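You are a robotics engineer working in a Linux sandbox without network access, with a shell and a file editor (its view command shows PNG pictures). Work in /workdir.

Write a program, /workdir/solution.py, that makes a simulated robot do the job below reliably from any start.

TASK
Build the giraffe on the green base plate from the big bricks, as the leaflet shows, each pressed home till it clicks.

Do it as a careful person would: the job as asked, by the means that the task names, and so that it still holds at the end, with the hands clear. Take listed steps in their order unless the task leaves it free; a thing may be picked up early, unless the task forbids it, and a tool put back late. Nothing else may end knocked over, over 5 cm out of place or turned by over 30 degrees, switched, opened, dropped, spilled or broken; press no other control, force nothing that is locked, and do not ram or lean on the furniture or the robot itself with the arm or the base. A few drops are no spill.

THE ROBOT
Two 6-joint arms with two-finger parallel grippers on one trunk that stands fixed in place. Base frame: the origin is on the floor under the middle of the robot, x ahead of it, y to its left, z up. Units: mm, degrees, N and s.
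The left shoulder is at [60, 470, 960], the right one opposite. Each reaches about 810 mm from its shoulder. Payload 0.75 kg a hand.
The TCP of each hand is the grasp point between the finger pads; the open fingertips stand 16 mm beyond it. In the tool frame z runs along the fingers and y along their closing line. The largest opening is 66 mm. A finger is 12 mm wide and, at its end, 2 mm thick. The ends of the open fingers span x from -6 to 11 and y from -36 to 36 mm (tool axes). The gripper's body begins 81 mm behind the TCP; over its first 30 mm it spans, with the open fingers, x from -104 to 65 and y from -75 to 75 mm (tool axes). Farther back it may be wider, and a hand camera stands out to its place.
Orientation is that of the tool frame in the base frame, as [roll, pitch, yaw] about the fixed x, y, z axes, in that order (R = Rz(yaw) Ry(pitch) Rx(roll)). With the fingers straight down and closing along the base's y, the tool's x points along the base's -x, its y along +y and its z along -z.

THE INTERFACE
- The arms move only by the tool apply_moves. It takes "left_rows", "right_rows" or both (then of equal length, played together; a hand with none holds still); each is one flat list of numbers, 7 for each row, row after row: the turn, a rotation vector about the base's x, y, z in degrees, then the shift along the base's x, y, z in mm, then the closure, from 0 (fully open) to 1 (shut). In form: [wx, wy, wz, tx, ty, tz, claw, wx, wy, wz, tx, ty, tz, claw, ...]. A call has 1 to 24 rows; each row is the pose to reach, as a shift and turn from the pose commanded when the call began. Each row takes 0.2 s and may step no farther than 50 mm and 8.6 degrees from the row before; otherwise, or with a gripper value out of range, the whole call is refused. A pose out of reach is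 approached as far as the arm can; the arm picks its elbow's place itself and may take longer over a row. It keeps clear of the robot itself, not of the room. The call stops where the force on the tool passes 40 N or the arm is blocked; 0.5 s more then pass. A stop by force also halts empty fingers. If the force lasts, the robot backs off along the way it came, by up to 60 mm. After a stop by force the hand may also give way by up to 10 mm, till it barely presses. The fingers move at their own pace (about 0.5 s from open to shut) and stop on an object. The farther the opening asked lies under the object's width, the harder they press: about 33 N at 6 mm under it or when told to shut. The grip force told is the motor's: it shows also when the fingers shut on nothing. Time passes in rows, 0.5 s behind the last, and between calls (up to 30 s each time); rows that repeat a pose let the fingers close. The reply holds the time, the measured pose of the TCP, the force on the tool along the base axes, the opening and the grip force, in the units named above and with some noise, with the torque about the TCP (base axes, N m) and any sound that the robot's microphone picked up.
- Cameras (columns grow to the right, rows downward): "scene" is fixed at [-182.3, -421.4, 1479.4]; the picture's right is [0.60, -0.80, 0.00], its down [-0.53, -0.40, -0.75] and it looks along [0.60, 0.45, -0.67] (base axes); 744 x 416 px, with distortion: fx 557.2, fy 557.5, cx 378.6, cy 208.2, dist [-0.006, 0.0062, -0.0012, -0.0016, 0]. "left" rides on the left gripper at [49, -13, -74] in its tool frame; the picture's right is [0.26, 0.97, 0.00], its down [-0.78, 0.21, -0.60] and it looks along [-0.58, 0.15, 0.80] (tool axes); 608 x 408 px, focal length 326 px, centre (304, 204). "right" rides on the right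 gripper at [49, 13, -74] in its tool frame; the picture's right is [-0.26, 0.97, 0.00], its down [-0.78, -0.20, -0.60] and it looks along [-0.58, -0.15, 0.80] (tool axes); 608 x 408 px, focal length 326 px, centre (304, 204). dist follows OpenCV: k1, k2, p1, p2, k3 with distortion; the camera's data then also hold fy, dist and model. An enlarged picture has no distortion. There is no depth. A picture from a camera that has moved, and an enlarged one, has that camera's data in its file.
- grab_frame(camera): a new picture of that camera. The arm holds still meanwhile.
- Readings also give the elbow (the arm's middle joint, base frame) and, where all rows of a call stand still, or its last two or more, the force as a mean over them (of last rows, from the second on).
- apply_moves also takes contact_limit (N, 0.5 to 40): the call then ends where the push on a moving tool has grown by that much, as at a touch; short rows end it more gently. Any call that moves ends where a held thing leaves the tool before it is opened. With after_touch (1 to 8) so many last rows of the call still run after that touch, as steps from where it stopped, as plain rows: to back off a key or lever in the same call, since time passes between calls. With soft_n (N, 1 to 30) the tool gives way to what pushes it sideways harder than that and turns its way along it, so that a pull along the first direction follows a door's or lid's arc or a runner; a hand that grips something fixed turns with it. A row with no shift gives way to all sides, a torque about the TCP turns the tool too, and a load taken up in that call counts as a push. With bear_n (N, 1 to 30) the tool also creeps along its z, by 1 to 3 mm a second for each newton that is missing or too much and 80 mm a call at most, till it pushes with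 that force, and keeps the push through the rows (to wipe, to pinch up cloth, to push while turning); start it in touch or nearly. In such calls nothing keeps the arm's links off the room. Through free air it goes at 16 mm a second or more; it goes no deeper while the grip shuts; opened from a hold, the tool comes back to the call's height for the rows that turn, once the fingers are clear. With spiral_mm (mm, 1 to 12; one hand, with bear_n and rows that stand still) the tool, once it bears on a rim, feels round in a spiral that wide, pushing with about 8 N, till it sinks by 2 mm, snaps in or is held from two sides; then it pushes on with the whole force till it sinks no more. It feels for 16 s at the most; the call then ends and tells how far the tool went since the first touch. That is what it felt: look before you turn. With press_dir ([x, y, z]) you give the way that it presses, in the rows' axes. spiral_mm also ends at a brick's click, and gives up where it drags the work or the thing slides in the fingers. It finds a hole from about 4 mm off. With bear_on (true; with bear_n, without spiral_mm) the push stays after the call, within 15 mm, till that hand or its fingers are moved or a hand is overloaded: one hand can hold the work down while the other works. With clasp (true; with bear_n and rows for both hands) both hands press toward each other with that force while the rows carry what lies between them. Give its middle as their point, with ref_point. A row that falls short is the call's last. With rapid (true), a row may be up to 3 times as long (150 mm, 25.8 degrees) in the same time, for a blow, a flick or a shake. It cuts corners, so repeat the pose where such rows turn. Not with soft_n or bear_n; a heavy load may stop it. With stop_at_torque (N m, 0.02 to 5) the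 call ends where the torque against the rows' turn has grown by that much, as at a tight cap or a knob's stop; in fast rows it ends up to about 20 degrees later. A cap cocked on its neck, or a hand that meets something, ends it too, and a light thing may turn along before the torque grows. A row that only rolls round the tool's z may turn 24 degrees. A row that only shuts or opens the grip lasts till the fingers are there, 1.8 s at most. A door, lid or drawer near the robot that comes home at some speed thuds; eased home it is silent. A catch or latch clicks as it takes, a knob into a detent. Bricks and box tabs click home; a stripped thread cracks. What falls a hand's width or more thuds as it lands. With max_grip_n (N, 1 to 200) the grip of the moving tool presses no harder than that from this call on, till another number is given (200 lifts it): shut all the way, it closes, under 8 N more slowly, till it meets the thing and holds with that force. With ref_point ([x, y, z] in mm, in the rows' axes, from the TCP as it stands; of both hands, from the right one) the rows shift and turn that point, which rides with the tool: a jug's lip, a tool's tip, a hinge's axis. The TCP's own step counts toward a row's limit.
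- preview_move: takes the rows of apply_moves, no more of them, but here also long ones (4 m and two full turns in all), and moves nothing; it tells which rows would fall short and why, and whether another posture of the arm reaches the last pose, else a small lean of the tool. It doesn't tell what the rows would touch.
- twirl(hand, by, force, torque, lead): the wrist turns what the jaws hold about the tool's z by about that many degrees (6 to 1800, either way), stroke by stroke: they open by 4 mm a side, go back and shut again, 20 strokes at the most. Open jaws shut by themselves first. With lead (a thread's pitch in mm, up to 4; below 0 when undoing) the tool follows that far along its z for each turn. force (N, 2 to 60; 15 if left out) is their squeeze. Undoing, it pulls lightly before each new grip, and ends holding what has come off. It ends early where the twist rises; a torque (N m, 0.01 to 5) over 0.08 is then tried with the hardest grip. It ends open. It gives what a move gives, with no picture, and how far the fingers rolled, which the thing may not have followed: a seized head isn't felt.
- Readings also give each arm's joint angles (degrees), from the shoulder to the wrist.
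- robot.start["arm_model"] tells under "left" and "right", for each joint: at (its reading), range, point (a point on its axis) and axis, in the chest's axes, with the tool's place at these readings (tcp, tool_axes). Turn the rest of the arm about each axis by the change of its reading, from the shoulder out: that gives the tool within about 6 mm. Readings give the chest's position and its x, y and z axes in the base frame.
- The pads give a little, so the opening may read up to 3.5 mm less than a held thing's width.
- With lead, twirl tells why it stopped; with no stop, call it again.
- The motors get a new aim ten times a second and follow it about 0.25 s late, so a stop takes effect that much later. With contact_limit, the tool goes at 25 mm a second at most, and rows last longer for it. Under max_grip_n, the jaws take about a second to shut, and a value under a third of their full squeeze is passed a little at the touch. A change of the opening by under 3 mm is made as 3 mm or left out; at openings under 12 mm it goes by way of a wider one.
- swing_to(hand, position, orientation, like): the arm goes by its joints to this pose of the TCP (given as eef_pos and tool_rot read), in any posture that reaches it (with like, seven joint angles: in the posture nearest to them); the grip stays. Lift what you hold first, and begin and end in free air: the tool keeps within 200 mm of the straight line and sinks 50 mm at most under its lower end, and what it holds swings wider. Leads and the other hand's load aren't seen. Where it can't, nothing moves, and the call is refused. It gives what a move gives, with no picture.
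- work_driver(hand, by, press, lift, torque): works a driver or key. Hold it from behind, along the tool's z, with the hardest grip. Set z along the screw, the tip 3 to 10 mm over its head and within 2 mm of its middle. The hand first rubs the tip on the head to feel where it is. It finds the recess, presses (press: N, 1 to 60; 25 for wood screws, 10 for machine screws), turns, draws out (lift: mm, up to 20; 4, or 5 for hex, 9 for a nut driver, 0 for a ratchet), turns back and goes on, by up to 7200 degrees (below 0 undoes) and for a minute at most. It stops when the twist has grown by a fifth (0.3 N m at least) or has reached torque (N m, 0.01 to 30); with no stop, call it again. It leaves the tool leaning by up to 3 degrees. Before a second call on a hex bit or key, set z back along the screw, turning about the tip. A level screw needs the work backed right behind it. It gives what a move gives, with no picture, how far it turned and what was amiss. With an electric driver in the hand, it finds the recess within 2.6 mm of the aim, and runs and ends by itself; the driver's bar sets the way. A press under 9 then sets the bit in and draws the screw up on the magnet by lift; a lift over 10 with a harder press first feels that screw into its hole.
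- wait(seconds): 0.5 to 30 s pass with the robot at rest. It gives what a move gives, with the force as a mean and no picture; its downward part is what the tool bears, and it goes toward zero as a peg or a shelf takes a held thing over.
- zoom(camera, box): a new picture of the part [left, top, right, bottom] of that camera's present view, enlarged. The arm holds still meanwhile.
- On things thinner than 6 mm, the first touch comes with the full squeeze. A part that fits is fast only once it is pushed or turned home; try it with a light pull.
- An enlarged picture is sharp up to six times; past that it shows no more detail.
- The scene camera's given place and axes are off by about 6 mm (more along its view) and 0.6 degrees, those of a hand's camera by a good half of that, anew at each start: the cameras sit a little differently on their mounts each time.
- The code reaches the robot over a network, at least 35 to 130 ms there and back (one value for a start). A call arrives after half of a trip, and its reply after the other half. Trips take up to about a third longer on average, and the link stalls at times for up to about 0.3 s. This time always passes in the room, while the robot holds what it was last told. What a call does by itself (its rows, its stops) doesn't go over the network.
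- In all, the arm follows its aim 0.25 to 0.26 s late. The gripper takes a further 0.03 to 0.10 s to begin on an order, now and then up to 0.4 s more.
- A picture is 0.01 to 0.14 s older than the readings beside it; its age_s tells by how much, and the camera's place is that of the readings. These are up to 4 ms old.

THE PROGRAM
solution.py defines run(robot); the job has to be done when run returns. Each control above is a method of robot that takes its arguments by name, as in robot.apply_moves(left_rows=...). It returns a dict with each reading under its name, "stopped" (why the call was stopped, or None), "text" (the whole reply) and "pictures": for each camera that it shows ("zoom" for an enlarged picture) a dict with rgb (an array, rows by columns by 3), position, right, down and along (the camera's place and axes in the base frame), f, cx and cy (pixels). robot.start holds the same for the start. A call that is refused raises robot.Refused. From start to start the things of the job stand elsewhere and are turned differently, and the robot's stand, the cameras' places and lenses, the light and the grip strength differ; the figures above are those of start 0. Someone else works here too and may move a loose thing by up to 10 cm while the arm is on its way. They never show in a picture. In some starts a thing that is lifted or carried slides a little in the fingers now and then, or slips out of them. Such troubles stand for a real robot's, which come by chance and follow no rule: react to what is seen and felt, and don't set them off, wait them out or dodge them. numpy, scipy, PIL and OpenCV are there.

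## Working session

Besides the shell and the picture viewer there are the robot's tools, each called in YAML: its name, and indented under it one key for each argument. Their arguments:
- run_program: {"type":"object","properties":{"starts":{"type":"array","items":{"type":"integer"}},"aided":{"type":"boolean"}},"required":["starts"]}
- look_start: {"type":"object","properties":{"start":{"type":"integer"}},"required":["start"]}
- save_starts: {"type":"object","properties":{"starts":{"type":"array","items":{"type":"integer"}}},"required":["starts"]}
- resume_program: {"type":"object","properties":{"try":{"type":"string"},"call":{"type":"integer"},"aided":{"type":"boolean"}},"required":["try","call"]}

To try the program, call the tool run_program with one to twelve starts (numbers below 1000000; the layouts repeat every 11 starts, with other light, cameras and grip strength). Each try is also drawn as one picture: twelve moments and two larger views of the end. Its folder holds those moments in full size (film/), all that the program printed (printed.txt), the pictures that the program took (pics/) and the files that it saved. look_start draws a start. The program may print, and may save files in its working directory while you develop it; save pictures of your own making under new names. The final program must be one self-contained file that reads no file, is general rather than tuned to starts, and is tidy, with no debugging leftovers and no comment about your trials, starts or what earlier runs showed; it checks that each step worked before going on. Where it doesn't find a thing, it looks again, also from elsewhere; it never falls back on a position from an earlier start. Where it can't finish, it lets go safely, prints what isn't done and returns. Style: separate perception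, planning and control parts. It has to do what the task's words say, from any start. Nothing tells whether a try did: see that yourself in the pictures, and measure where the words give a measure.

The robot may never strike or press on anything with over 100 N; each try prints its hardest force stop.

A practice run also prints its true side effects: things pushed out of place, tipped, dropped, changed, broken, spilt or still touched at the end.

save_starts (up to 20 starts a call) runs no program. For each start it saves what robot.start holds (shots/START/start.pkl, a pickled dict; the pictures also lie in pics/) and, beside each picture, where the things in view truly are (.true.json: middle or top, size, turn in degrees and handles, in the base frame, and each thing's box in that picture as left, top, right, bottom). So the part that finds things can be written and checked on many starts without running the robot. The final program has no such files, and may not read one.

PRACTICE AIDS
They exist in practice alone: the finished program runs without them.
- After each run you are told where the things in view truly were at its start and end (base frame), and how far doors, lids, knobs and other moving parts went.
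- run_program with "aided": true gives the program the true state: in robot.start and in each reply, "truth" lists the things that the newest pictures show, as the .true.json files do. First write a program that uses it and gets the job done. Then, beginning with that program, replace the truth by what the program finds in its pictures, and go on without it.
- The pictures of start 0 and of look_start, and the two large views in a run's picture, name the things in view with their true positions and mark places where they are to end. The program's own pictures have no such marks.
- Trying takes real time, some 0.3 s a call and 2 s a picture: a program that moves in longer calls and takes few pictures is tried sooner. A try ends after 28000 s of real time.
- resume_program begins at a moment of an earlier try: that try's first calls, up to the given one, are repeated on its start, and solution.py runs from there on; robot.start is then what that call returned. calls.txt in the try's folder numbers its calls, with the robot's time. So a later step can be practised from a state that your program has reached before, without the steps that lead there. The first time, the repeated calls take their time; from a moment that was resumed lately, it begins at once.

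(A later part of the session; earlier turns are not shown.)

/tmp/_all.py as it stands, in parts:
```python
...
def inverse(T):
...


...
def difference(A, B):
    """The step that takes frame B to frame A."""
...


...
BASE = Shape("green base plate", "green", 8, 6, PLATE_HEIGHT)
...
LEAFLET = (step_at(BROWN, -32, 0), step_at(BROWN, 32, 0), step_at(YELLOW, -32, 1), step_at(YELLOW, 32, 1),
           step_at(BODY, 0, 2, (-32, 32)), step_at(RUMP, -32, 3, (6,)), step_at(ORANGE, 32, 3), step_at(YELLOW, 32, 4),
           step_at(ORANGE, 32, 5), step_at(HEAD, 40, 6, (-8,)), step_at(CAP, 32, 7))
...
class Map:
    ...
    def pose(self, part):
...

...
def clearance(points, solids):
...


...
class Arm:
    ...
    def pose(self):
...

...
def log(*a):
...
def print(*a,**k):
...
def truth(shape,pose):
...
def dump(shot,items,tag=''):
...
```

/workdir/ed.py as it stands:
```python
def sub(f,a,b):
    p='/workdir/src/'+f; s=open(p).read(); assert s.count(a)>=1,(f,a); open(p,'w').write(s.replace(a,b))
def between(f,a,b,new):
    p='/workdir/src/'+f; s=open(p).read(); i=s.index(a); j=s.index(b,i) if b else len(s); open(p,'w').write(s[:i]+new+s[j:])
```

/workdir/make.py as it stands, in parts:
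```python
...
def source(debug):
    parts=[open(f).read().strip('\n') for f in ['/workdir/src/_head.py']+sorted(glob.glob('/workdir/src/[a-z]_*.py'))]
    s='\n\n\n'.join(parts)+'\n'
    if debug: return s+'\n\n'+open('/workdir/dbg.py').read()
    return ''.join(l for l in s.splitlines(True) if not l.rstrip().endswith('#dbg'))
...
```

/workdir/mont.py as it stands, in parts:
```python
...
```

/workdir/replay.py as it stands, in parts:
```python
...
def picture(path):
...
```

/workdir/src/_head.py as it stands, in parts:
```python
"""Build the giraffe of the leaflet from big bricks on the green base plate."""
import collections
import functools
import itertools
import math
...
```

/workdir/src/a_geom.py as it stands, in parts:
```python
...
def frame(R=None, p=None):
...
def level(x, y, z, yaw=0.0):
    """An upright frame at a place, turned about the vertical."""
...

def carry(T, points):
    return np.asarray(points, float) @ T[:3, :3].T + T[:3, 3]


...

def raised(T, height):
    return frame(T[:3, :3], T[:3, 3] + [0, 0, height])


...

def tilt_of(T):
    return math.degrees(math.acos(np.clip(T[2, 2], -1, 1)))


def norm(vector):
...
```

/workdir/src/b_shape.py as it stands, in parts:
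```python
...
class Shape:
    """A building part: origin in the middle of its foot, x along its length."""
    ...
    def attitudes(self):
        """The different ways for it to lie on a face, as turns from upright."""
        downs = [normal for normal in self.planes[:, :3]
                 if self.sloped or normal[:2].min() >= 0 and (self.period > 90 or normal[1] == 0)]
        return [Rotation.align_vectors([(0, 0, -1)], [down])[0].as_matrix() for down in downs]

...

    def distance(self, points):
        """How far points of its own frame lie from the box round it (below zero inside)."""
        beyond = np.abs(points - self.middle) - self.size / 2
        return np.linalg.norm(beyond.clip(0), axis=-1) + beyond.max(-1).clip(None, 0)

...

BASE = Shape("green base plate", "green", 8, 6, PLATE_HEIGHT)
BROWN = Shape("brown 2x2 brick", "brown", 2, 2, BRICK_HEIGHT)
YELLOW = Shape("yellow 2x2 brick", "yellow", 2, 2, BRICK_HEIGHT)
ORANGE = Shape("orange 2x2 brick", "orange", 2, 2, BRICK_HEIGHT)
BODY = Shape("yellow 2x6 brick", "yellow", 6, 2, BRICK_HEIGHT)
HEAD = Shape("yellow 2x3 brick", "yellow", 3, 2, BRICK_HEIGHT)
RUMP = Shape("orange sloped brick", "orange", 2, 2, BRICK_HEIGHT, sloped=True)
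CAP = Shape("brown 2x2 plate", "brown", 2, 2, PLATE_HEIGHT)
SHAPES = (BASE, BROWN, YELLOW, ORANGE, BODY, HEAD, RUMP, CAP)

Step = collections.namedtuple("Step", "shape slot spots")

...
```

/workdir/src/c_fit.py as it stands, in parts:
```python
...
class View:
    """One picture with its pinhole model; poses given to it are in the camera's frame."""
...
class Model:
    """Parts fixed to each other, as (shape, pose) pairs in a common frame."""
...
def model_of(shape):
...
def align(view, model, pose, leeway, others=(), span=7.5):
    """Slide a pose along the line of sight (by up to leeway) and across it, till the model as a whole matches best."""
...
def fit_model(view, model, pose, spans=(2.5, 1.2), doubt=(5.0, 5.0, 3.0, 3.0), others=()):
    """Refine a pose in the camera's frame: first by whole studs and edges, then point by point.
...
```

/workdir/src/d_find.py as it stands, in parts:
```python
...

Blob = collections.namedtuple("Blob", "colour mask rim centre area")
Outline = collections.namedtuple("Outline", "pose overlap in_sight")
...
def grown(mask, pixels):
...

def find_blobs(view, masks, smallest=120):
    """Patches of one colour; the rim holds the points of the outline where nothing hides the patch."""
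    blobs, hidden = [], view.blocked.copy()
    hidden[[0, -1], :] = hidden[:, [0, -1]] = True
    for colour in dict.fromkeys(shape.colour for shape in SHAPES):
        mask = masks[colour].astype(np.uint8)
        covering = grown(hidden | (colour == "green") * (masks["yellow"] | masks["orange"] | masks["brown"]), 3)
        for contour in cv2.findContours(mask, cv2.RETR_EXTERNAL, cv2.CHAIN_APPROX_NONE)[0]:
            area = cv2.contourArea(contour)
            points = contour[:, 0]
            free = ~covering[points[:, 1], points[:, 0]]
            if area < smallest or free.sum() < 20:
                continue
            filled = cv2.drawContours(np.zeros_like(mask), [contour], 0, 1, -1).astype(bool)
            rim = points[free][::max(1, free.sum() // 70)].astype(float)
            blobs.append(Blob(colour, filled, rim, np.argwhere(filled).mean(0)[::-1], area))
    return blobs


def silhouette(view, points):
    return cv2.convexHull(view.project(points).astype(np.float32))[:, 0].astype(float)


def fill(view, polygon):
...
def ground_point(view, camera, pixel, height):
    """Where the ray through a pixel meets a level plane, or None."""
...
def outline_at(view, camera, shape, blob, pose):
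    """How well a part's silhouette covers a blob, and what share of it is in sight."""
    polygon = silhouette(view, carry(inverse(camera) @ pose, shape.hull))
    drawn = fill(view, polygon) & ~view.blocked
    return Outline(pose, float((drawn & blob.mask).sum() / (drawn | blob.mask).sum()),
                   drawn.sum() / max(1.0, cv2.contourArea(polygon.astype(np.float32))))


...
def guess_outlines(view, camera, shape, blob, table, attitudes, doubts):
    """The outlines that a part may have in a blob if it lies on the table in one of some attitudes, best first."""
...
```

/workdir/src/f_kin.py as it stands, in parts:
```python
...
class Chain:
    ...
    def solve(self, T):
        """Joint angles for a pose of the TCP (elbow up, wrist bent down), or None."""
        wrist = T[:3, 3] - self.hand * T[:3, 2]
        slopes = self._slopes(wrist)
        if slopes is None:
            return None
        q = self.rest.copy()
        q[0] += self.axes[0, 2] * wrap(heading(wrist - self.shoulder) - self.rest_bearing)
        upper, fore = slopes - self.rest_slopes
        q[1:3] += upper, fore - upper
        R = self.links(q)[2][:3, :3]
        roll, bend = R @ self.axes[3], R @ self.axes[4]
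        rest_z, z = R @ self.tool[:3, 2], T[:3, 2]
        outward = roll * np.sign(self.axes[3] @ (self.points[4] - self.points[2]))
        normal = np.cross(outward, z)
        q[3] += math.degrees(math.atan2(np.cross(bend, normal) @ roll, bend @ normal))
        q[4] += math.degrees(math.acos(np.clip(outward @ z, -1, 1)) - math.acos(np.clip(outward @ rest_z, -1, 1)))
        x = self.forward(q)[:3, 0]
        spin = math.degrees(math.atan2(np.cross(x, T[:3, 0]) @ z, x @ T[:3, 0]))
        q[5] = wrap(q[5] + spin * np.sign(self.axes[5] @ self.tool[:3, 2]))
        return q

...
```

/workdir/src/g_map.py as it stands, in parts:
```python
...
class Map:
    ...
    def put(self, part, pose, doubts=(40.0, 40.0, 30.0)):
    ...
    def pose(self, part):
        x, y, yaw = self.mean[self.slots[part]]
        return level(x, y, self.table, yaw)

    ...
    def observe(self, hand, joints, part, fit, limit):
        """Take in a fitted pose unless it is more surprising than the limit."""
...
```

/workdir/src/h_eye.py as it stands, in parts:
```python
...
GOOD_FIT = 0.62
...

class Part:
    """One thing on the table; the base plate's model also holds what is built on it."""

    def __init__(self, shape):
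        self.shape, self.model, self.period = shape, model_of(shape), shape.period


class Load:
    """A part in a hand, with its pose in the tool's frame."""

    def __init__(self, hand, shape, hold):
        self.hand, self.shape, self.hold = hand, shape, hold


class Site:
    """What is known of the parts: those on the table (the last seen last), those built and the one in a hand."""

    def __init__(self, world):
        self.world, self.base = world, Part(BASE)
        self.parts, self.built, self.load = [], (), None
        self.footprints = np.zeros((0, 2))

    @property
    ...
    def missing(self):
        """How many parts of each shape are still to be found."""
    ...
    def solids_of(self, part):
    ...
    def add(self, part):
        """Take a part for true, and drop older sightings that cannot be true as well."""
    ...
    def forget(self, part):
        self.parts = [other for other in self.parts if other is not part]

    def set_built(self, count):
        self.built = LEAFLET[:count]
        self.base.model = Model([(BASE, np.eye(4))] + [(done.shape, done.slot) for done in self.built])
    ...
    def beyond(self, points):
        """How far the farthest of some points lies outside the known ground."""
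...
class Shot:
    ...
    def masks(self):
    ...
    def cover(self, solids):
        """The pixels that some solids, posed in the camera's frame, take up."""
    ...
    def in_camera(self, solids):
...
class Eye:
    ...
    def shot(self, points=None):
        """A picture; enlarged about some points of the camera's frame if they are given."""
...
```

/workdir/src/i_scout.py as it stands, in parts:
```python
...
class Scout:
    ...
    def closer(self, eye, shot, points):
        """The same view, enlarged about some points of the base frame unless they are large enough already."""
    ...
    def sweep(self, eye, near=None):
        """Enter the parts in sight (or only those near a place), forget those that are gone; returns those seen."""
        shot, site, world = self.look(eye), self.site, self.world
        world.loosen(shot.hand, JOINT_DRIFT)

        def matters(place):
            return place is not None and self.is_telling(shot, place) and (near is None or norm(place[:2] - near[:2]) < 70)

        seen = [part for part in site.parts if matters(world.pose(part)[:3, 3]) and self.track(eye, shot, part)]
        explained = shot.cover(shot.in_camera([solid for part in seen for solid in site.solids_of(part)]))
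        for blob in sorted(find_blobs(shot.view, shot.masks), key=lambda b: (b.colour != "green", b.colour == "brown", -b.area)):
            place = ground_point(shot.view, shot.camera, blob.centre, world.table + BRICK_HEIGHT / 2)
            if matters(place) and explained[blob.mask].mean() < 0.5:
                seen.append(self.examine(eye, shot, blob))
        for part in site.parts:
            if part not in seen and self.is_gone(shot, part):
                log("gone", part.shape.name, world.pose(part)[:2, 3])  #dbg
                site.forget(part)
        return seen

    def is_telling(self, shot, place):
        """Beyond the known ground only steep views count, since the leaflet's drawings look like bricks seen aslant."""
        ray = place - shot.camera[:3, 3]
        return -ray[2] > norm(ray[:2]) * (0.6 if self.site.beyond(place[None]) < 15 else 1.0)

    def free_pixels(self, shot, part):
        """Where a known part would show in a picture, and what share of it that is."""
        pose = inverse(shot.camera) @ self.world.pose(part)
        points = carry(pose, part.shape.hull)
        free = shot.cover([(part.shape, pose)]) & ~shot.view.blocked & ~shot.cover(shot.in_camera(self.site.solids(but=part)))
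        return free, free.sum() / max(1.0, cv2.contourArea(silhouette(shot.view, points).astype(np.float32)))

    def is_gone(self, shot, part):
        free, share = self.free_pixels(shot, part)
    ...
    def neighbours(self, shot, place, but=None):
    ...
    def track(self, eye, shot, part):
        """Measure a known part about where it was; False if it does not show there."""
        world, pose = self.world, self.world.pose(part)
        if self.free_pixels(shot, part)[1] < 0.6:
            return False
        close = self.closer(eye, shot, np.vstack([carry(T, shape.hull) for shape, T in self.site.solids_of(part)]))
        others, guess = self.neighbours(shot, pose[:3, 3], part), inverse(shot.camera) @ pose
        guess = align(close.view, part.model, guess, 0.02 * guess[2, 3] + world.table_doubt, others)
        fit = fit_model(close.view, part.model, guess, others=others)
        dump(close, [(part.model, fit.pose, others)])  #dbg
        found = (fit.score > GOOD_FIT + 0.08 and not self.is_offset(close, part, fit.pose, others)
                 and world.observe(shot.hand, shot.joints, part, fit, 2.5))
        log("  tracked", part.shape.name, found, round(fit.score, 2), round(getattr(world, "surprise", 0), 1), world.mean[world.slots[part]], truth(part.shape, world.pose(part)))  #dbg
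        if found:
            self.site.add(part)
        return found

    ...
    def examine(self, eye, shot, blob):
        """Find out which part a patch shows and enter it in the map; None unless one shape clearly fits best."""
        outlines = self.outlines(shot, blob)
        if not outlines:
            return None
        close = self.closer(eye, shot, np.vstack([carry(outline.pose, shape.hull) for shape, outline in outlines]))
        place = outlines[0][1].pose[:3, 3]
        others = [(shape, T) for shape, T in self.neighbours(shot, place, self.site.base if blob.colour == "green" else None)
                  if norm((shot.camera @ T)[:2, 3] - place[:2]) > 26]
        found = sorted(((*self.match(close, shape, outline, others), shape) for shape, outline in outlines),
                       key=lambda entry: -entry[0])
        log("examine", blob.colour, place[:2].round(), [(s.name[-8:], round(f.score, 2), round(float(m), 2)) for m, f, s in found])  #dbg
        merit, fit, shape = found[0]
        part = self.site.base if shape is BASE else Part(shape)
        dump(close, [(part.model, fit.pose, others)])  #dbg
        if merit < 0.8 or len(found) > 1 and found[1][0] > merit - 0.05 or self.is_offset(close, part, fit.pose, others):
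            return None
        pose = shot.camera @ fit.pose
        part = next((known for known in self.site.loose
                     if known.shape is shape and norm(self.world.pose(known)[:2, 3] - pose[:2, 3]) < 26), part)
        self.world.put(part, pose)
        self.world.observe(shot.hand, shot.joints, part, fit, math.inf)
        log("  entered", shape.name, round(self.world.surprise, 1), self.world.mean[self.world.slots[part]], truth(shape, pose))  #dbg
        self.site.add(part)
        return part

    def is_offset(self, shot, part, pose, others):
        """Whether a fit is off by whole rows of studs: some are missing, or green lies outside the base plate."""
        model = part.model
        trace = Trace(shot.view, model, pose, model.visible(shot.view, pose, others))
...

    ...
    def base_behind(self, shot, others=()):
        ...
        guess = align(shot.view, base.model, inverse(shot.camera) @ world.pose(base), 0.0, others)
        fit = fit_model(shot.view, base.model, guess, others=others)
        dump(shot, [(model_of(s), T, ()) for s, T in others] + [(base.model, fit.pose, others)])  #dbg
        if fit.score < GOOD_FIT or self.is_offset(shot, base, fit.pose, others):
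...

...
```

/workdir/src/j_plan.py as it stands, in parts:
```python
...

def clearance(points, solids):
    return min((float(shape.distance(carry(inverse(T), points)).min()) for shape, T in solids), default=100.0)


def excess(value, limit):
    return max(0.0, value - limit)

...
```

```bash
cd /workdir && awk -F'[][]' '$2>=400' runs/020_start24/out.txt | grep -v "offset?\|route\|in hand\|  base 0" | cut -c1-150 | head -90
```

```text
[400] PICK orange 2x2 brick left [368.43  -1.78] cost 0 lean 0
[403]   tracked orange 2x2 brick True 0.86 0.4 [368.76  -1.09  -3.29] err [9.76 1.91] -0.3
[405]   tracked orange 2x2 brick True 0.87 0.2 [368.79  -1.3   -3.19] err [9.79 1.7 ] -0.2
[410]   grasp miss [-0.73 -1.03  0.05  0.02 -0.14 -0.01]
[411]   gap 30.6 30.2
[413] SEAT orange 2x2 brick left 0.0
[415]   off [ 0.49  2.08 26.34 -0.15  0.17 -0.14]
[416]    at [ 2.   -1.71  4.89 -0.36 -0.12 -0.29] landing [ 1.27 -0.93]
[417]    at [-1.7  -0.6   3.62  0.22  0.35 -0.36] landing [-2.26 -0.01]
[418]    at [-1.59 -0.28  2.11  0.34  0.34 -0.08] landing [-1.92  0.07]
[419]    at [ 0.99 -0.28  0.19  0.33 -0.42 -0.13] landing [ 0.96 -0.25]
[420]    at [-0.76  0.01  0.14  0.35 -0.    0.27] landing [-0.78  0.03]
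[421]    at [-0.19 -0.45  0.06  0.25 -0.17  0.2 ] landing [-0.2  -0.44]
[422]    at [ 0.14 -0.09 -0.23  0.37 -0.25  0.08] landing [ 0.14 -0.09]
[423]    landed [-0.42  0.49 -0.75  0.55 -0.1  -0.03] [-0.8, 1.3, 5.2]
[424]   off [-0.24  0.07  3.29  0.86  0.09  0.25]
[424]   CAUGHT after 1
[425]    push 5 [430.78  80.17 835.33] [0.2, 0.1, 11.1] 8
[426]    push 10 [430.75  80.15 835.43] [-1.2, 2.1, 14.5] 8
[427]    push 15 [430.75  80.35 835.23] [-1.6, 1.5, 20.0] 8
[428]    push 20 [430.88  80.48 835.23] [2.5, -1.2, 25.6] 8
[429]    push 24 [430.87  80.48 835.13] [1.9, -1.3, 28.8] 8
[433]   inspect 0.83 [-1.24 -0.31  3.84] 4.13
[437]   THUMB [ 0.93 -0.94  4.6  -0.4  -0.26  0.14]
[438]    push 8 [431.54  79.48 855.62] [0.0, -1.2, 15.9] 8
[439]    push 16 [431.64  79.58 855.72] [1.7, -2.3, 24.8] 8
[440]    push 22 [431.65  79.68 855.72] [-0.7, -0.4, 27.8] 8
[441]    push 27 [431.76  79.69 855.72] [0.1, 0.6, 31.5] 8
[442]    push 31 [431.76  79.79 855.82] [-2.1, 1.5, 34.7] 8
[442]   TIP [ 1.24 -0.54  4.81 -0.4  -0.36 -0.01]
[447]   inspect 0.83 [-1.25 -0.37  4.25] 4.48
[451]   THUMB [ 1.15 -1.31  4.28 -0.51 -0.4   0.08]
[452]    push 8 [431.84  79.78 855.28] [2.5, -2.2, 15.8] 8
[453]    push 16 [431.94  79.78 855.38] [0.6, -0.8, 22.3] 8
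[454]    push 22 [431.95  79.89 855.48] [-1.7, 2.5, 25.4] 8
[455]    push 27 [432.06  80.   855.4 ] [1.1, -1.8, 33.3] 8
[456]    push 31 [432.06  80.   855.49] [-2.5, 2.9, 34.0] 8
[456]   TIP [ 1.45 -0.82  4.5  -0.41 -0.57 -0.01]
[461]   inspect 0.84 [-1.14 -0.25  4.  ] 4.27
[465]   THUMB [ 0.66 -0.92  4.35 -0.3  -0.34 -0.03]
[466]    push 8 [431.49  79.93 855.46] [-0.9, 1.2, 14.7] 8
[467]    push 16 [431.59  80.11 855.46] [-1.3, 0.7, 21.9] 8
[468]    push 22 [431.68  80.21 855.46] [0.8, 0.2, 27.7] 8
[469]    push 27 [431.69  80.21 855.56] [-1.2, 2.4, 32.1] 8
[470]    push 31 [431.78  80.31 855.56] [-1.5, 1.3, 35.5] 8
[470]   TIP [ 1.06 -0.4   4.56 -0.44 -0.32  0.04]
[475]   inspect 0.85 [-1.14 -0.2   4.01] 4.34
[479]   THUMB [ 0.7  -1.86  4.97 -0.3  -0.32 -0.26]
[480]    push 8 [431.75  78.93 856.08] [-2.0, 1.0, 13.5] 8
[481]    push 16 [431.85  79.03 856.07] [1.1, -2.2, 23.4] 8
[482]    push 22 [431.97  79.11 856.09] [3.8, -3.5, 30.3] 8
[483]    push 27 [432.03  79.19 856.17] [2.3, -2.1, 35.2] 8
[484]    push 31 [432.22  79.31 856.09] [1.0, -2.7, 37.5] 8
[484]   TIP [ 1.29 -1.22  5.1  -0.62 -0.29  0.06]
[489]   inspect 0.85 [-1.14 -0.22  4.07] 4.35
[489] PRINT Not finished: the orange 2x2 brick does not go home. Still to be put on: orange 2x2 brick, yellow 2x3 brick, brown 2x2 plate.
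[490] real time 607 cpu 34
```

```bash
cd /workdir && awk -F'[][]' '$2>=328' runs/020_start29/out.txt | grep -v "offset?\|route\|in hand\|  base 0" | cut -c1-150 | head -70
```

```text
[328] PICK orange sloped brick left [310.69  59.5 ] cost 0 lean 0
[331]   tracked orange 2x2 brick True 0.83 0.5 [353.17   6.23  18.07] err [2.17 0.23] 0.1
[331]   tracked orange sloped brick True 0.81 0.6 [310.92  59.56  34.82] err [1.92 0.56] -0.2
[333]   tracked orange 2x2 brick True 0.81 0.5 [353.15   6.16  18.08] err [2.15 0.16] 0.1
[333]   tracked orange sloped brick True 0.83 0.5 [310.92  59.47  34.71] err [1.92 0.47] -0.3
[335]   grasp miss [-0.09 -0.04  0.61  0.03 -0.08  0.11]
[336]   gap 30.4 31.2
[338] SEAT orange sloped brick left 0.0
[340]   off [ 5.61 -0.57 21.27  0.02  1.33  0.43]
[341]    at [ 0.28 -3.66  3.31 -0.42 -0.28 -0.39] landing [-0.34 -2.96]
[342]    at [ 0.55 -0.85  2.27  0.38 -0.43  0.19] landing [ 0.12 -0.37]
[343]    at [-0.84  0.07 -0.35  0.89 -0.01  0.19] landing [-0.84  0.07]
[344]    at [-0.84  0.08 -0.36  0.93  0.01  0.14] landing [-0.84  0.08]
[345]    at [-0.71  0.26 -0.46  1.09 -0.1   0.05] landing [-0.71  0.26]
[346]    landed [-0.28 -0.17 -0.76  1.   -0.22 -0.06] [-2.2, 2.2, 5.7]
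[347]   off [-0.03 -0.05  3.6   1.09 -2.07  0.73]
[349]   off [ 0.36 -0.47  2.81  0.08 -3.68 -0.28]
[349]   CAUGHT after 1
[350]    push 5 [446.56  42.24 790.02] [4.5, -4.3, 16.7] 5
[351]    push 10 [446.66  42.24 790.02] [-1.4, 2.3, 19.1] 5
[352]    push 15 [446.96  42.44 789.42] [6.2, -4.9, 25.0] 5
[353]    !! None ['heard: click']
[353]    push 20 [446.97  42.69 789.02] [2.4, -2.9, 25.1] 6
[354]    push 24 [447.15  42.91 789.02] [-2.7, 4.9, 28.6] 6
[358]   inspect 0.75 [-0.91 -0.47  3.15] 4.34
[362]   THUMB [ 1.03 -0.76  1.41 -0.13 -0.37 -0.18]
[363]    push 8 [451.43  45.77 808.91] [4.1, -4.7, 12.5] 6
[364]    push 16 [451.54  45.75 808.92] [3.3, -4.0, 16.9] 6
[365]    push 22 [451.51  45.88 808.9 ] [-3.0, 2.6, 22.1] 6
[366]    push 27 [451.62  45.88 808.81] [2.5, -2.7, 29.0] 6
[367]    push 31 [451.73  45.86 808.8 ] [1.8, -3.7, 33.5] 6
[367]   TIP [ 1.15 -0.29  0.7  -0.13 -0.4  -0.17]
[372]   inspect 0.75 [-0.95 -0.24  3.33] 4.52
[376]   THUMB [ 0.64 -1.15  1.94 -0.3  -0.24 -0.07]
[377]    push 8 [451.04  46.7  808.62] [0.8, -1.2, 13.1] 6
[378]    push 16 [451.09  46.74 808.63] [3.0, -3.1, 19.8] 6
[379]    push 22 [451.19  46.84 808.54] [-0.7, 0.2, 23.4] 6
[380]    push 27 [451.18  46.84 808.54] [-1.9, 0.6, 28.5] 6
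[381]    push 31 [451.3   46.83 808.54] [-3.4, 1.6, 33.6] 6
[381]   TIP [ 0.73  0.15  0.44 -0.09 -0.21 -0.15]
[386]   inspect 0.77 [-0.87 -0.31  3.34] 4.54
[390]   THUMB [ 0.05  0.49  1.72  0.02  0.15 -0.09]
[391]    push 8 [451.25  47.   808.51] [0.2, 0.3, 11.6] 6
[392]    push 16 [451.27  46.98 808.52] [1.0, 0.1, 17.2] 6
[393]    push 22 [451.38  47.01 808.42] [3.6, -3.4, 23.7] 6
[394]    push 27 [451.42  46.98 808.41] [4.4, -4.2, 30.8] 6
[395]    push 31 [451.51  46.99 808.42] [4.6, -4.8, 34.9] 6
[395]   TIP [ 0.43  0.31  0.33  0.04 -0.22 -0.12]
[400]   inspect 0.79 [-0.9  -0.37  3.48] 4.55
[404]   THUMB [ 0.75 -2.09  2.64 -0.29 -0.22 -0.09]
[405]    push 8 [450.94  45.65 808.84] [0.9, -2.3, 10.6] 6
[406]    push 16 [451.03  45.74 808.75] [0.8, -2.2, 19.2] 6
[407]    push 22 [451.13  45.74 808.75] [1.3, -1.3, 23.0] 6
[408]    push 27 [451.14  45.74 808.65] [-4.1, 4.2, 27.0] 6
[409]    push 31 [451.23  45.74 808.65] [-3.1, 1.6, 31.9] 6
[409]   TIP [ 0.95 -1.1   0.54 -0.25 -0.2  -0.1 ]
[414]   inspect 0.78 [-0.83 -0.31  3.33] 4.41
[414] PRINT Not finished: the orange sloped brick does not go home. Still to be put on: orange sloped brick, orange 2x2 brick, yellow 2x2 brick, orang
[415] real time 518 cpu 30
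```

```bash
cd /workdir && for f in t26.py t27.py t28.py t29.py load.py; do echo "#### $f"; cat $f; done; ls /tmp/*.pkl
```

```text
#### t26.py
import glob,pickle,numpy as np,replay,make,sys,re
exec(make.source(True))
def offs(d):
    v=View(replay.picture(d['pic'])); v.blocked=np.unpackbits(d['blocked']).reshape(v.blocked.shape).astype(bool)
    step=LEAFLET[d['count']]; M=Model([(BASE,np.eye(4))]+[(s.shape,s.slot) for s in LEAFLET[:d['count']]])
    held=fit_model(v,model_of(step.shape),d['held'],(1.5,),(3,3,3,3)).pose
    oth=[(step.shape,held)]; out=[]
    g=align(v,M,d['pre'],0.0,oth)
    for t in (3,0.1,0.04):
        b=fit_model(v,M,g,doubt=(5,5,t,3),others=oth)
        out+=[*difference(inverse(b.pose@step.slot)@held,np.eye(4))[:3]]
        if t==3: tl=difference(inverse(b.pose)@d['pre'],np.eye(4))[3:5]
    return out+[*tl]
first=[]
for f in sorted(glob.glob('/tmp/ins_*.pkl')):
    D=[d for d in pickle.load(open(f,'rb')) if d['kind']=='sight' and d['base'] is not None]
    caught={int(m) for m in re.findall(r'\[(\d+)\]   CAUGHT',open(D[0]['run']+'/out.txt').read())}
    last=-1; k=0
    for d in D:
        k=k+1 if d['count']==last else 0
        if d['count']!=last and d['count'] not in(4,9): first.append(offs(d)[-2:])
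        last=d['count']
        if d['count'] in(4,9) and (d['n'] in caught or (k<4 and d['count']==9 and f[-6:-4] in('25','31','32'))): print(f[-6:-4],d['n'],d['count'],int(d['n'] in caught),np.array(offs(d)))
first=np.array(first); print(first.mean(0),first.std(0),np.abs(first).max(0))
#### t27.py
import sys,os,pickle,numpy as np,replay
os.makedirs('/tmp/rp',exist_ok=True)
data=[]
run='/workdir/'+sys.argv[1]; g=replay.program(run); R=replay.Fake(run,int(os.environ.get('STOP',700))); os.chdir('/tmp/rp')
A=g['Arm']; old=A.follow; H=g['Hands']; oland=H.land; ctx={}
def land(self,arm,place):
    ctx['place']=place; ctx['hold']=self.site.load.hold; ctx['step']=len(self.site.built)
    try: oland(self,arm,place)
    finally: ctx.clear()
def follow(self,goals,free=True):
    if not ctx: return old(self,goals,free)
    z=lambda: g['difference'](self.pose@ctx['hold'],ctx['place'])[2]-4.4
    d=dict(n=R.n,q0=self.joints,aim0=self.aimed_joints,mid=self.middle.copy(),goal=goals[-1],k=len(goals),z0=z(),step=ctx['step'],hand=self.hand,who=sys._getframe(1).f_code.co_name)
    old(self,goals,free)
    d.update(q1=self.joints,aim1=self.aimed_joints,z1=z()); data.append(d)
H.land=land; A.follow=follow
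try: g['run'](R)
except replay.Done: pass
pickle.dump(data,open('/tmp/trim_%s.pkl'%os.path.basename(run),'wb'))
#### t28.py
import pickle,glob,numpy as np,matplotlib
#### t29.py
from drops import *
from mont import mont
exec(open('load.py').read())
S=samples(); ims=[]
for i in (7,43,58,59,52):
    d=S[i]; v=View(replay.picture(d['zpic'])); v.blocked=np.unpackbits(d['zblocked']).reshape(v.blocked.shape).astype(bool)
    sh=SHAPES[d['shape']]; t=d['truth']; c=np.array(t['centre'])-[0,0,730-d['table']]; best=None
    for yaw in range(0,int(sh.period),10):
        P=level(*c,yaw)@frame(rotation([180,0,0]))@level(0,0,-11.8)
        g=align(v,model_of(sh),inverse(d['camera'])@P,4.,span=10); f=fit_model(v,model_of(sh),g)
        if best is None or f.score>best.score: best=f
    k=10; xs=np.arange(-sh.half[0]-3,sh.half[0]+3,1/k); ys=np.arange(-19,19,1/k); X,Y=np.meshgrid(xs,ys)
    im=sample(v.rgb,v.project(carry(best.pose,np.dstack([X,Y,0*X]))))
    lin=(im.astype(float)+12).sum(2)**2.4
    cx=0 if len(sh.studs)!=6 else 8
    r=np.hypot(X-cx,Y); prof=np.array([np.median(lin[(r>a)&(r<a+0.1)]) for a in np.arange(3,8,0.1)]); dp=np.gradient(prof)
    py=np.median(lin[:,np.abs(xs)<10],1); dy=np.gradient(py)
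    print(i,round(best.score,2),'tube',3.05+0.1*dp.argmax(),3.05+0.1*dp.argmin(),'wall',ys[(ys>11)&(ys<14.8)][np.abs(dy[(ys>11)&(ys<14.8)]).argmax()],ys[(ys<-11)&(ys>-14.8)][np.abs(dy[(ys<-11)&(ys>-14.8)]).argmax()])
    ims.append(im[:,:380])
mont(ims,'/tmp/m.png',5,0.8)
#### load.py
import make
_src=make.source(True); open('/tmp/_all.py','w').write(_src)
exec(compile(_src,'/tmp/_all.py','exec'))
/tmp/c0.pkl
/tmp/c1.pkl
/tmp/ins_020_start22.pkl
/tmp/ins_020_start23.pkl
/tmp/ins_020_start24.pkl
/tmp/ins_020_start25.pkl
/tmp/ins_020_start26.pkl
/tmp/ins_020_start28.pkl
/tmp/ins_020_start29.pkl
/tmp/ins_020_start31.pkl
/tmp/ins_020_start32.pkl
/tmp/trim_020_start22.pkl
/tmp/trim_020_start23.pkl
/tmp/trim_020_start24.pkl
/tmp/trim_020_start25.pkl
/tmp/trim_020_start26.pkl
/tmp/trim_020_start28.pkl
/tmp/trim_020_start29.pkl
/tmp/trim_020_start31.pkl
/tmp/trim_020_start32.pkl
```

```bash
cd /workdir && cat > t32.py <<'E'
import glob,pickle,numpy as np,replay,make,sys,re
exec(make.source(True))
def view(d):
    v=View(replay.picture(d['pic'])); v.blocked=np.unpackbits(d['blocked']).reshape(v.blocked.shape).astype(bool); return v
def offs(d):
    v=view(d)
    step=LEAFLET[d['count']]; M=Model([(BASE,np.eye(4))]+[(s.shape,s.slot) for s in LEAFLET[:d['count']]])
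    held=fit_model(v,model_of(step.shape),d['held'],(1.5,),(3,3,3,3)).pose
    oth=[(step.shape,held)]; out=[]
    g=align(v,M,d['pre'],0.0,oth)
    for t in (3,0.1):
        b=fit_model(v,M,g,doubt=(5,5,t,3),others=oth)
        out+=[*difference(inverse(b.pose@step.slot)@held,np.eye(4))[:3],b.score,b.count,*difference(inverse(b.pose)@d['pre'],np.eye(4))[3:5]]
    return out
for r,c in (('24',8),('29',5)):
    D=pickle.load(open('/tmp/ins_020_start%s.pkl'%r,'rb'))
    for d in D:
        if d['kind']=='sight' and d['count']==c and d['base'] is not None: print(r,d['n'],np.array(offs(d)))
    print([(d['kind'],d['n'],d['count']) for d in D][-6:], D[-1].keys())
E
python t32.py; cat t25.py | head -40
```

```text
24 415 [  0.48   2.3   26.13   0.73 936.    -0.04   0.06   0.46   2.28  26.1    0.73 936.    -0.03   0.04]
24 424 [ -0.29   0.17   3.24   0.76 853.    -0.19   0.02  -0.31   0.12   3.23   0.76 854.    -0.14   0.  ]
[('sight', 424, 8), ('inspect', 433, 9), ('inspect', 447, 9), ('inspect', 461, 9), ('inspect', 475, 9), ('inspect', 489, 9)] dict_keys(['kind', 'run', 'n', 'pic', 'blocked', 'base', 'count', 'rise', 'camera'])
29 340 [   5.62   -0.45   20.98    0.72 1304.     -0.09   -0.41    5.84   -0.49   21.03    0.73 1301.     -0.06   -0.2 ]
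29 347 [   0.12   -0.01    3.57    0.77 1441.     -0.07   -0.31    0.18   -0.02    3.61    0.77 1454.     -0.06   -0.21]
29 349 [   0.34    0.05    2.55    0.76 1428.     -0.1    -0.06    0.35    0.03    2.56    0.76 1429.     -0.07   -0.03]
[('sight', 349, 5), ('inspect', 358, 6), ('inspect', 372, 6), ('inspect', 386, 6), ('inspect', 400, 6), ('inspect', 414, 6)] dict_keys(['kind', 'run', 'n', 'pic', 'blocked', 'base', 'count', 'rise', 'camera'])
import glob,pickle,numpy as np,replay,make,sys,re
exec(make.source(True))
def offs(d,prior=None):
    v=View(replay.picture(d['pic'])); v.blocked=np.unpackbits(d['blocked']).reshape(v.blocked.shape).astype(bool)
    step=LEAFLET[d['count']]; M=Model([(BASE,np.eye(4))]+[(s.shape,s.slot) for s in LEAFLET[:d['count']]])
    held=fit_model(v,model_of(step.shape),d['held'],(1.5,),(3,3,3,3)).pose
    def off(base,held):
        o=difference(inverse(base@step.slot)@held,np.eye(4)); return o[:3]
    b=fit_model(v,M,d['base'],(1.2,),others=[(step.shape,held)])
    J=np.c_[np.eye(3),-np.radians(np.cross(np.eye(3),b.pose[:3,:3]@step.slot[:3,3]))]
    J=np.c_[np.eye(3),np.radians(np.cross(np.eye(3),b.pose[:3,:3]@step.slot[:3,3])).T]
    C=b.pose[:3,:3].T@J@np.linalg.inv(b.information)@J.T@b.pose[:3,:3]
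    return off(d['base'],d['held']),off(b.pose,held),np.sqrt(np.diag(C)),difference(inverse(b.pose)@d['pre'],np.eye(4))[3:5]
rows=[]
for f in sorted(glob.glob('/tmp/ins_*.pkl')):
    D=[d for d in pickle.load(open(f,'rb')) if d['kind']=='sight' and d['base'] is not None]
    caught={int(m) for m in re.findall(r'\[(\d+)\]   CAUGHT',open(D[0]['run']+'/out.txt').read())}
    for d in D:
        a,b,s,t=offs(d)
        rows.append([int(f[-6:-4]),d['n'],d['count'],d['n'] in caught,*a,*b,*s,*t])
A=np.array(rows); np.save('/tmp/A.npy',A)
C=A[A[:,3]==1]; print('caught old',C[:,4:7].mean(0),C[:,4:7].std(0),'new',C[:,7:10].mean(0),C[:,7:10].std(0))
print(np.sort(C[:,9]))
N=A[(A[:,3]==0)&(A[:,6]<10)&(A[:,2]!=9)]; print('not caught old',N[:,6].mean(),N[:,6].std(),'new',N[:,9].mean(),N[:,9].std())
print(np.c_[np.hypot(N[:,7],N[:,8]),N[:,9]][np.argsort(np.hypot(N[:,7],N[:,8]))].T)
for k in range(11): print(k,np.median(A[A[:,2]==k,10:13],0),np.median(np.abs(A[A[:,2]==k,13:15]),0))
print(A[(A[:,2]==9)&np.isin(A[:,0],(31,32))][[*range(8),*range(-26,-14)]][:,[0,1,*range(4,15)]])
```

```bash
cd /workdir && cat > st3.py <<'E'
import re,sys
for run in sys.argv[1:]:
    out=[]; cur=None; heard=False
    for l in open(run+'/out.txt'):
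        t=l.split('] ',1)[-1].strip()
        if t.startswith('SEAT'): cur=[t.split()[1][0]+t.split()[2][-1]]; out.append(cur)
        if cur is None: continue
        if 'heard: click' in t: heard=True; cur.append('!')
        if t.startswith('push') and heard: cur[-1]+=t.split()[1]; heard=False
        if t.startswith('THUMB'): cur.append('T')
        if t.startswith('landed'): cur.append('.')
        if t.startswith('push 5 '): cur.append('p')
        if t.startswith('PRINT'): cur.append('M')
        if t.startswith('BUILT'): cur=None; heard=False
    print(run[5:],' '.join(c[0]+':'+''.join(c[1:]) for c in out))
E
python st3.py runs/020_* runs/019_*
```

```text
020_start22 b2:..p!10 b2:..p!10 y2:.p!10 y2:..p!15 y6:.p!20 od:..p!24 o2:..p!15 y2:.p!10 o2:.p!15 y3:.pT!8 b2:.p!20
020_start23 b2:.p!10 b2:.p!10 y2:...p!20 y2:.p!10 y6:.p!15 od:...!5p o2:.pT!8 y2:.p!10 o2:.p!10 y3:.p! b2:.p!10
020_start24 b2:.p!20 b2:.p!10 y2:.!5p y2:.p!10 y6:.p!24 od:.p!20 o2:.p!10 y2:.p!24 o2:.pTTTTM
020_start25 b2:.p!10 b2:.p!15 y2:.!5p y2:.p!15 y6:..p!20 od:....!5p o2:.....p!10 y2:.p!15 o2:.p!24 y3:..............................M y3:..............................M y3:..............................M y3:..............................M y3:..............................M y3:..............................M y3:..............................M y3:..............................M y3:......................p!10 b2:.p!20
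020_start26 b2:.p!10 b2:.!5p y2:.p!15 y2:..p!10 y6:.p!24 od:.p! o2:....pT!8 y2:.p!10
020_start27 b2:....p!24 b2:.p!20 y2:MM y2:.p! y2:.p!10M
020_start28 b2:..p!24 b2:.p!10 y2:.!5p y2:.p!10 y6:.p!20 od:.p!10 o2:.p!10 y2:.p!10 o2:......p!10 y3:...........p!10 b2:....p!20
020_start29 b2:...!5p b2:...p!20 y2:..!5p y2:.p!24 y6:.pT!22T od:.p!20TTTTM
020_start31 b2:.p!15 b2:.p!20 y2:.p!10 y2:.p!10 y6:...p!24 od:.p!20 o2:.p!20 y2:...p!10 o2:.p!10 y3:..............................M y3:......p!20 b2:.p!15
020_start32 b2:.p!10 b2:..p!10 y2:.p!10 y2:.p!15 y6:.p!20 od:.p!10 o2:.p!24 y2:..!5p o2:.p!15 y3:..............................M y3:M y3:....!...!......5p!15 b2:.p!15
019_start2 b2:.!8 b2:.T!8 y2:....!8TTTTM
019_start4 b2:..!12 b2:..!20 y2:...!12TTTTM
019_start5 b2:.!20 b2:.!16 y2:.T!8TTTM
019_start8 b2:...!12 b2:..! y2:.T!8 y2:.!8 y6:..T!16T od:.!12 o2:.T!8 y2:.!12 o2:.T!8 y3:.!12 b2:..!16
```

```bash
cd /workdir && cat > /tmp/e1.py <<'E'
import sys; sys.path.insert(0,'/workdir')
from ed import *
sub('_head.py','import collections\n','import collections\nimport contextlib\n')
# geometry
sub('a_geom.py','''def carry(T, points):''','''def turning(start, end):
    """The least turn that takes one direction to another."""
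    return Rotation.align_vectors([end], [start])[0].as_matrix()


def carry(T, points):''')
sub('a_geom.py','''def raised(T, height):
    return frame(T[:3, :3], T[:3, 3] + [0, 0, height])
''','''def shifted(T, shift):
    return frame(T[:3, :3], T[:3, 3] + shift)


def raised(T, height):
    return shifted(T, [0, 0, height])


def backed(T, length):
    """A pose of the tool drawn back along its fingers."""
    return shifted(T, -length * T[:3, 2])
''')
sub('a_geom.py','''def tilt_of(T):
    return math.degrees(math.acos(np.clip(T[2, 2], -1, 1)))
''','''def arc(cosine):
    return math.degrees(math.acos(np.clip(cosine, -1, 1)))


def tilt_of(T):
    return arc(T[2, 2])


def excess(value, limit):
    return max(0.0, value - limit)
''')
sub('f_kin.py','math.degrees(math.acos(np.clip(outward @ z, -1, 1)) - math.acos(np.clip(outward @ rest_z, -1, 1)))','arc(outward @ z) - arc(outward @ rest_z)')
# shapes
between('b_shape.py','        return [Rotation.align_vectors','    def distance','''        return [turning(down, (0, 0, -1)) for down in downs]

    def face_toward(self, direction):
        """The normal of the face that lies that way from its middle."""
        normals, offsets = self.planes[:, :3], self.planes[:, 3]
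        return normals[np.argmax(normals @ direction / (offsets - normals[:, 2] * self.height / 2))]

''')
sub('b_shape.py','''BASE = Shape(''','''def clearance(points, solids):
    """How near some points come to solids, given as (shape, pose) pairs."""
    return min((float(shape.distance(carry(inverse(T), points)).min()) for shape, T in solids), default=100.0)


BASE = Shape(''')
sub('b_shape.py','''SHAPES = (BASE, BROWN, YELLOW, ORANGE, BODY, HEAD, RUMP, CAP)
''','''SHAPES = (BASE, BROWN, YELLOW, ORANGE, BODY, HEAD, RUMP, CAP)
COLOURS = ("green", "yellow", "orange", "brown")
''')
# blobs
sub('d_find.py','"colour mask rim centre area")','"colour mask rim centre area veil")')
between('d_find.py','def find_blobs','def silhouette','''def find_blobs(masks, colour, veil, smallest=120):
    """Patches of a colour outside a veil, largest first; a rim holds the points of the outline where nothing hides it."""
    blobs, mask, hidden = [], (masks[colour] & ~veil).astype(np.uint8), veil.copy()
    hidden[[0, -1], :] = hidden[:, [0, -1]] = True
    hidden = grown(hidden | (colour == "green") * (masks["yellow"] | masks["orange"] | masks["brown"]), 3)
    for contour in cv2.findContours(mask, cv2.RETR_EXTERNAL, cv2.CHAIN_APPROX_NONE)[0]:
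        area, points = cv2.contourArea(contour), contour[:, 0]
        free = ~hidden[points[:, 1], points[:, 0]]
        if area >= smallest and free.sum() >= 20:
            filled = cv2.drawContours(np.zeros_like(mask), [contour], 0, 1, -1).astype(bool)
            rim = points[free][::max(1, free.sum() // 70)].astype(float)
            blobs.append(Blob(colour, filled, rim, np.argwhere(filled).mean(0)[::-1], area, veil))
    return sorted(blobs, key=lambda blob: -blob.area)


''')
sub('d_find.py','drawn = fill(view, polygon) & ~view.blocked','drawn = fill(view, polygon) & ~blob.veil')
# map
sub('g_map.py','''        x, y, yaw = self.mean[self.slots[part]]
        return level(x, y, self.table, yaw)''','''        x, y, yaw = self.mean[self.slots[part]]
        return level(x, y, self.table, yaw) if part.fallen is None else part.fallen''')
between('h_eye.py','class Part:','class Site:','''class Part:
    """One loose thing; the base plate's model also holds what is built on it.
    One that does not stand upright on the table has its whole pose in `fallen`."""

    def __init__(self, shape, fallen=None):
        self.shape, self.model, self.period, self.fallen = shape, model_of(shape), shape.period, fallen


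class Load:
    """A part in a hand, with its pose in the tool's frame and the pose where it was taken up."""

    def __init__(self, hand, shape, hold, origin):
        self.hand, self.shape, self.hold, self.origin, self.measured = hand, shape, hold, origin, False


''')
sub('h_eye.py','''        self.footprints = np.zeros((0, 2))
''','''        self.footprints, self.last_loss = np.zeros((0, 2)), None
''')
sub('h_eye.py','''        self.parts = [other for other in self.parts if other is not part]

''','''        self.parts = [other for other in self.parts if other is not part]
        self.last_loss = self.world.pose(part)[:3, 3]

''')
# scout
between('i_scout.py','        seen = [part for part in site.parts if matters','        for part in site.parts:\n            if part not in seen','''        def blobs(colour, veil):
            return [blob for blob in find_blobs(shot.masks, colour, veil) if matters(self.place_of(shot, blob))]

        seen = [part for part in site.parts if matters(world.pose(part)[:3, 3]) and self.track(eye, shot, part)]
        explained = shot.cover(shot.in_camera([solid for part in seen for solid in site.solids_of(part)]))
        for colour in COLOURS:
            seen += [self.examine(eye, shot, blob) for blob in blobs(colour, shot.view.blocked) if explained[blob.mask].mean() < 0.5]
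''')
sub('i_scout.py','''                site.forget(part)
        return seen
''','''                site.forget(part)
        for shape in +site.missing():
            alike = shot.cover(shot.in_camera([solid for solid in site.solids() if solid[0].colour == shape.colour]))
            seen += [self.examine_fallen(eye, shot, shape, blob) for blob in blobs(shape.colour, shot.view.blocked | grown(alike, 3))
                     if shape is not BASE and site.missing()[shape] > 0]
        return seen

    def place_of(self, shot, blob):
        """Where a patch lies if it shows a brick that rests on the table or on a known part; None if it is too far off."""
        line = [ground_point(shot.view, shot.camera, blob.centre, self.world.table + height) for height in (170, 0)]
        if line[0] is None:
            return None
        line = np.linspace(*line, 60)
        room = np.min([shape.distance(carry(inverse(T), line)) for shape, T in self.site.solids()] + [line[:, 2] - line[-1, 2]], 0)
        return line[np.argmax(room <= 0)]
''')
between('i_scout.py','        found = (fit.score > GOOD_FIT + 0.08','        log("  tracked"','''        found = fit.score > GOOD_FIT + 0.08 * (part.fallen is None) and not self.is_offset(close, part, fit.pose, others)
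        if found and part.fallen is None:
            found = world.observe(shot.hand, shot.joints, part, fit, 2.5)
        elif found:
            part.fallen = shot.camera @ fit.pose
''')
between('i_scout.py','        self.world.put(part, pose)\n','    def is_offset','''        return self.enter(shot, part, fit)

    def examine_fallen(self, eye, shot, shape, blob):
        """See whether a patch on the known ground shows a missing part that lies anyhow, and enter it if so."""
        site, camera, place = self.site, shot.camera, self.place_of(shot, blob)
        area = blob.area * (norm(place - camera[:3, 3]) / shot.view.f) ** 2
        if site.beyond(place[None]) > 60 or area < 0.25 * shape.size[0] * shape.size[1]:
            return None
        outlines = [outline for outline in guess_outlines(shot.view, camera, shape, blob, place[2], shape.attitudes(),
                                                          (30, 30, 4, 0, 0, 60))[:16] if outline.overlap > 0.5]
        if not outlines:
            return None
        close = self.closer(eye, shot, np.vstack([carry(outline.pose, shape.hull) for outline in outlines]))
        model, others, best = model_of(shape), self.neighbours(shot, place), (1.08, None)
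        for outline in outlines:
            guess = align(close.view, model, inverse(camera) @ outline.pose, 10.0, others)
            fit = fit_model(close.view, model, guess, (3.5, 2.0, 1.2), (6.0, 6.0, 10.0, 10.0), others)
            if fit.score > GOOD_FIT + 0.05 and self.can_rest(shape, camera @ fit.pose):
                outline = outline_at(shot.view, camera, shape, blob, camera @ fit.pose)
                best = max(best, ((fit.score + 0.5 * outline.overlap) * (outline.in_sight > 0.7), fit), key=lambda entry: entry[0])
        log("examine fallen", shape.name, place.round(), len(outlines), round(best[0], 2))  #dbg
        fit = best[1]
        if fit is None:
            return None
        dump(close, [(model, fit.pose, others)])  #dbg
        pose = camera @ fit.pose
        return self.enter(shot, Part(shape, None if tilt_of(pose) < 4 and pose[2, 3] < self.world.table + 3 else pose), fit)

    def can_rest(self, shape, pose):
        """Whether a part at a pose would lie on the table or on another part, and not inside either."""
        points, solids = carry(pose, shape.points), self.site.solids()
        height = points[:, 2].min() - self.world.table
        return (height > -6 and (height < 7 or clearance(points, solids) < 6)
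                and clearance(carry(pose, [shape.middle]), solids) > 0)

    def enter(self, shot, part, fit):
        self.world.put(part, shot.camera @ fit.pose)
        if part.fallen is None:
            self.world.observe(shot.hand, shot.joints, part, fit, math.inf)
        log("  entered", part.shape.name, round(self.world.surprise, 1), self.world.mean[self.world.slots[part]], truth(part.shape, self.world.pose(part)), "" if part.fallen is None else f"FALLEN tilt {tilt_of(part.fallen):.0f} z {part.fallen[2, 3] - self.world.table:.0f}")  #dbg
        self.site.add(part)
        return part

''')
sub('i_scout.py','''        part = next((known for known in self.site.loose
                     if known.shape is shape and norm(self.world.pose(known)[:2, 3] - pose[:2, 3]) < 26), part)''','''        part = next((known for known in self.site.loose if known.shape is shape and known.fallen is None
                     and norm(self.world.pose(known)[:2, 3] - pose[:2, 3]) < 26), part)''')
sub('i_scout.py','''        fit = fit_model(shot.view, base.model, guess, others=others)
''','''        level_fit, free_fit = (fit_model(shot.view, base.model, guess, doubt=(5.0, 5.0, tilt, 3.0), others=others)
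                               for tilt in (0.1, 3.0))
        fit = free_fit if free_fit.score > level_fit.score + 0.02 else level_fit
''')
E
python /tmp/e1.py && sed -n 22,62p src/i_scout.py
```

```text
    def sweep(self, eye, near=None):
        """Enter the parts in sight (or only those near a place), forget those that are gone; returns those seen."""
        shot, site, world = self.look(eye), self.site, self.world
        world.loosen(shot.hand, JOINT_DRIFT)

        def matters(place):
            return place is not None and self.is_telling(shot, place) and (near is None or norm(place[:2] - near[:2]) < 70)

        def blobs(colour, veil):
            return [blob for blob in find_blobs(shot.masks, colour, veil) if matters(self.place_of(shot, blob))]

        seen = [part for part in site.parts if matters(world.pose(part)[:3, 3]) and self.track(eye, shot, part)]
        explained = shot.cover(shot.in_camera([solid for part in seen for solid in site.solids_of(part)]))
        for colour in COLOURS:
            seen += [self.examine(eye, shot, blob) for blob in blobs(colour, shot.view.blocked) if explained[blob.mask].mean() < 0.5]
        for part in site.parts:
            if part not in seen and self.is_gone(shot, part):
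                log("gone", part.shape.name, world.pose(part)[:2, 3])  #dbg
                site.forget(part)
        for shape in +site.missing():
            alike = shot.cover(shot.in_camera([solid for solid in site.solids() if solid[0].colour == shape.colour]))
            seen += [self.examine_fallen(eye, shot, shape, blob) for blob in blobs(shape.colour, shot.view.blocked | grown(alike, 3))
                     if shape is not BASE and site.missing()[shape] > 0]
        return seen

    def place_of(self, shot, blob):
        """Where a patch lies if it shows a brick that rests on the table or on a known part; None if it is too far off."""
        line = [ground_point(shot.view, shot.camera, blob.centre, self.world.table + height) for height in (170, 0)]
        if line[0] is None:
            return None
        line = np.linspace(*line, 60)
        room = np.min([shape.distance(carry(inverse(T), line)) for shape, T in self.site.solids()] + [line[:, 2] - line[-1, 2]], 0)
        return line[np.argmax(room <= 0)]

    def is_telling(self, shot, place):
        """Beyond the known ground only steep views count, since the leaflet's drawings look like bricks seen aslant."""
        ray = place - shot.camera[:3, 3]
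        return -ray[2] > norm(ray[:2]) * (0.6 if self.site.beyond(place[None]) < 15 else 1.0)

    def free_pixels(self, shot, part):
        """Where a known part would show in a picture, and what share of it that is."""
```

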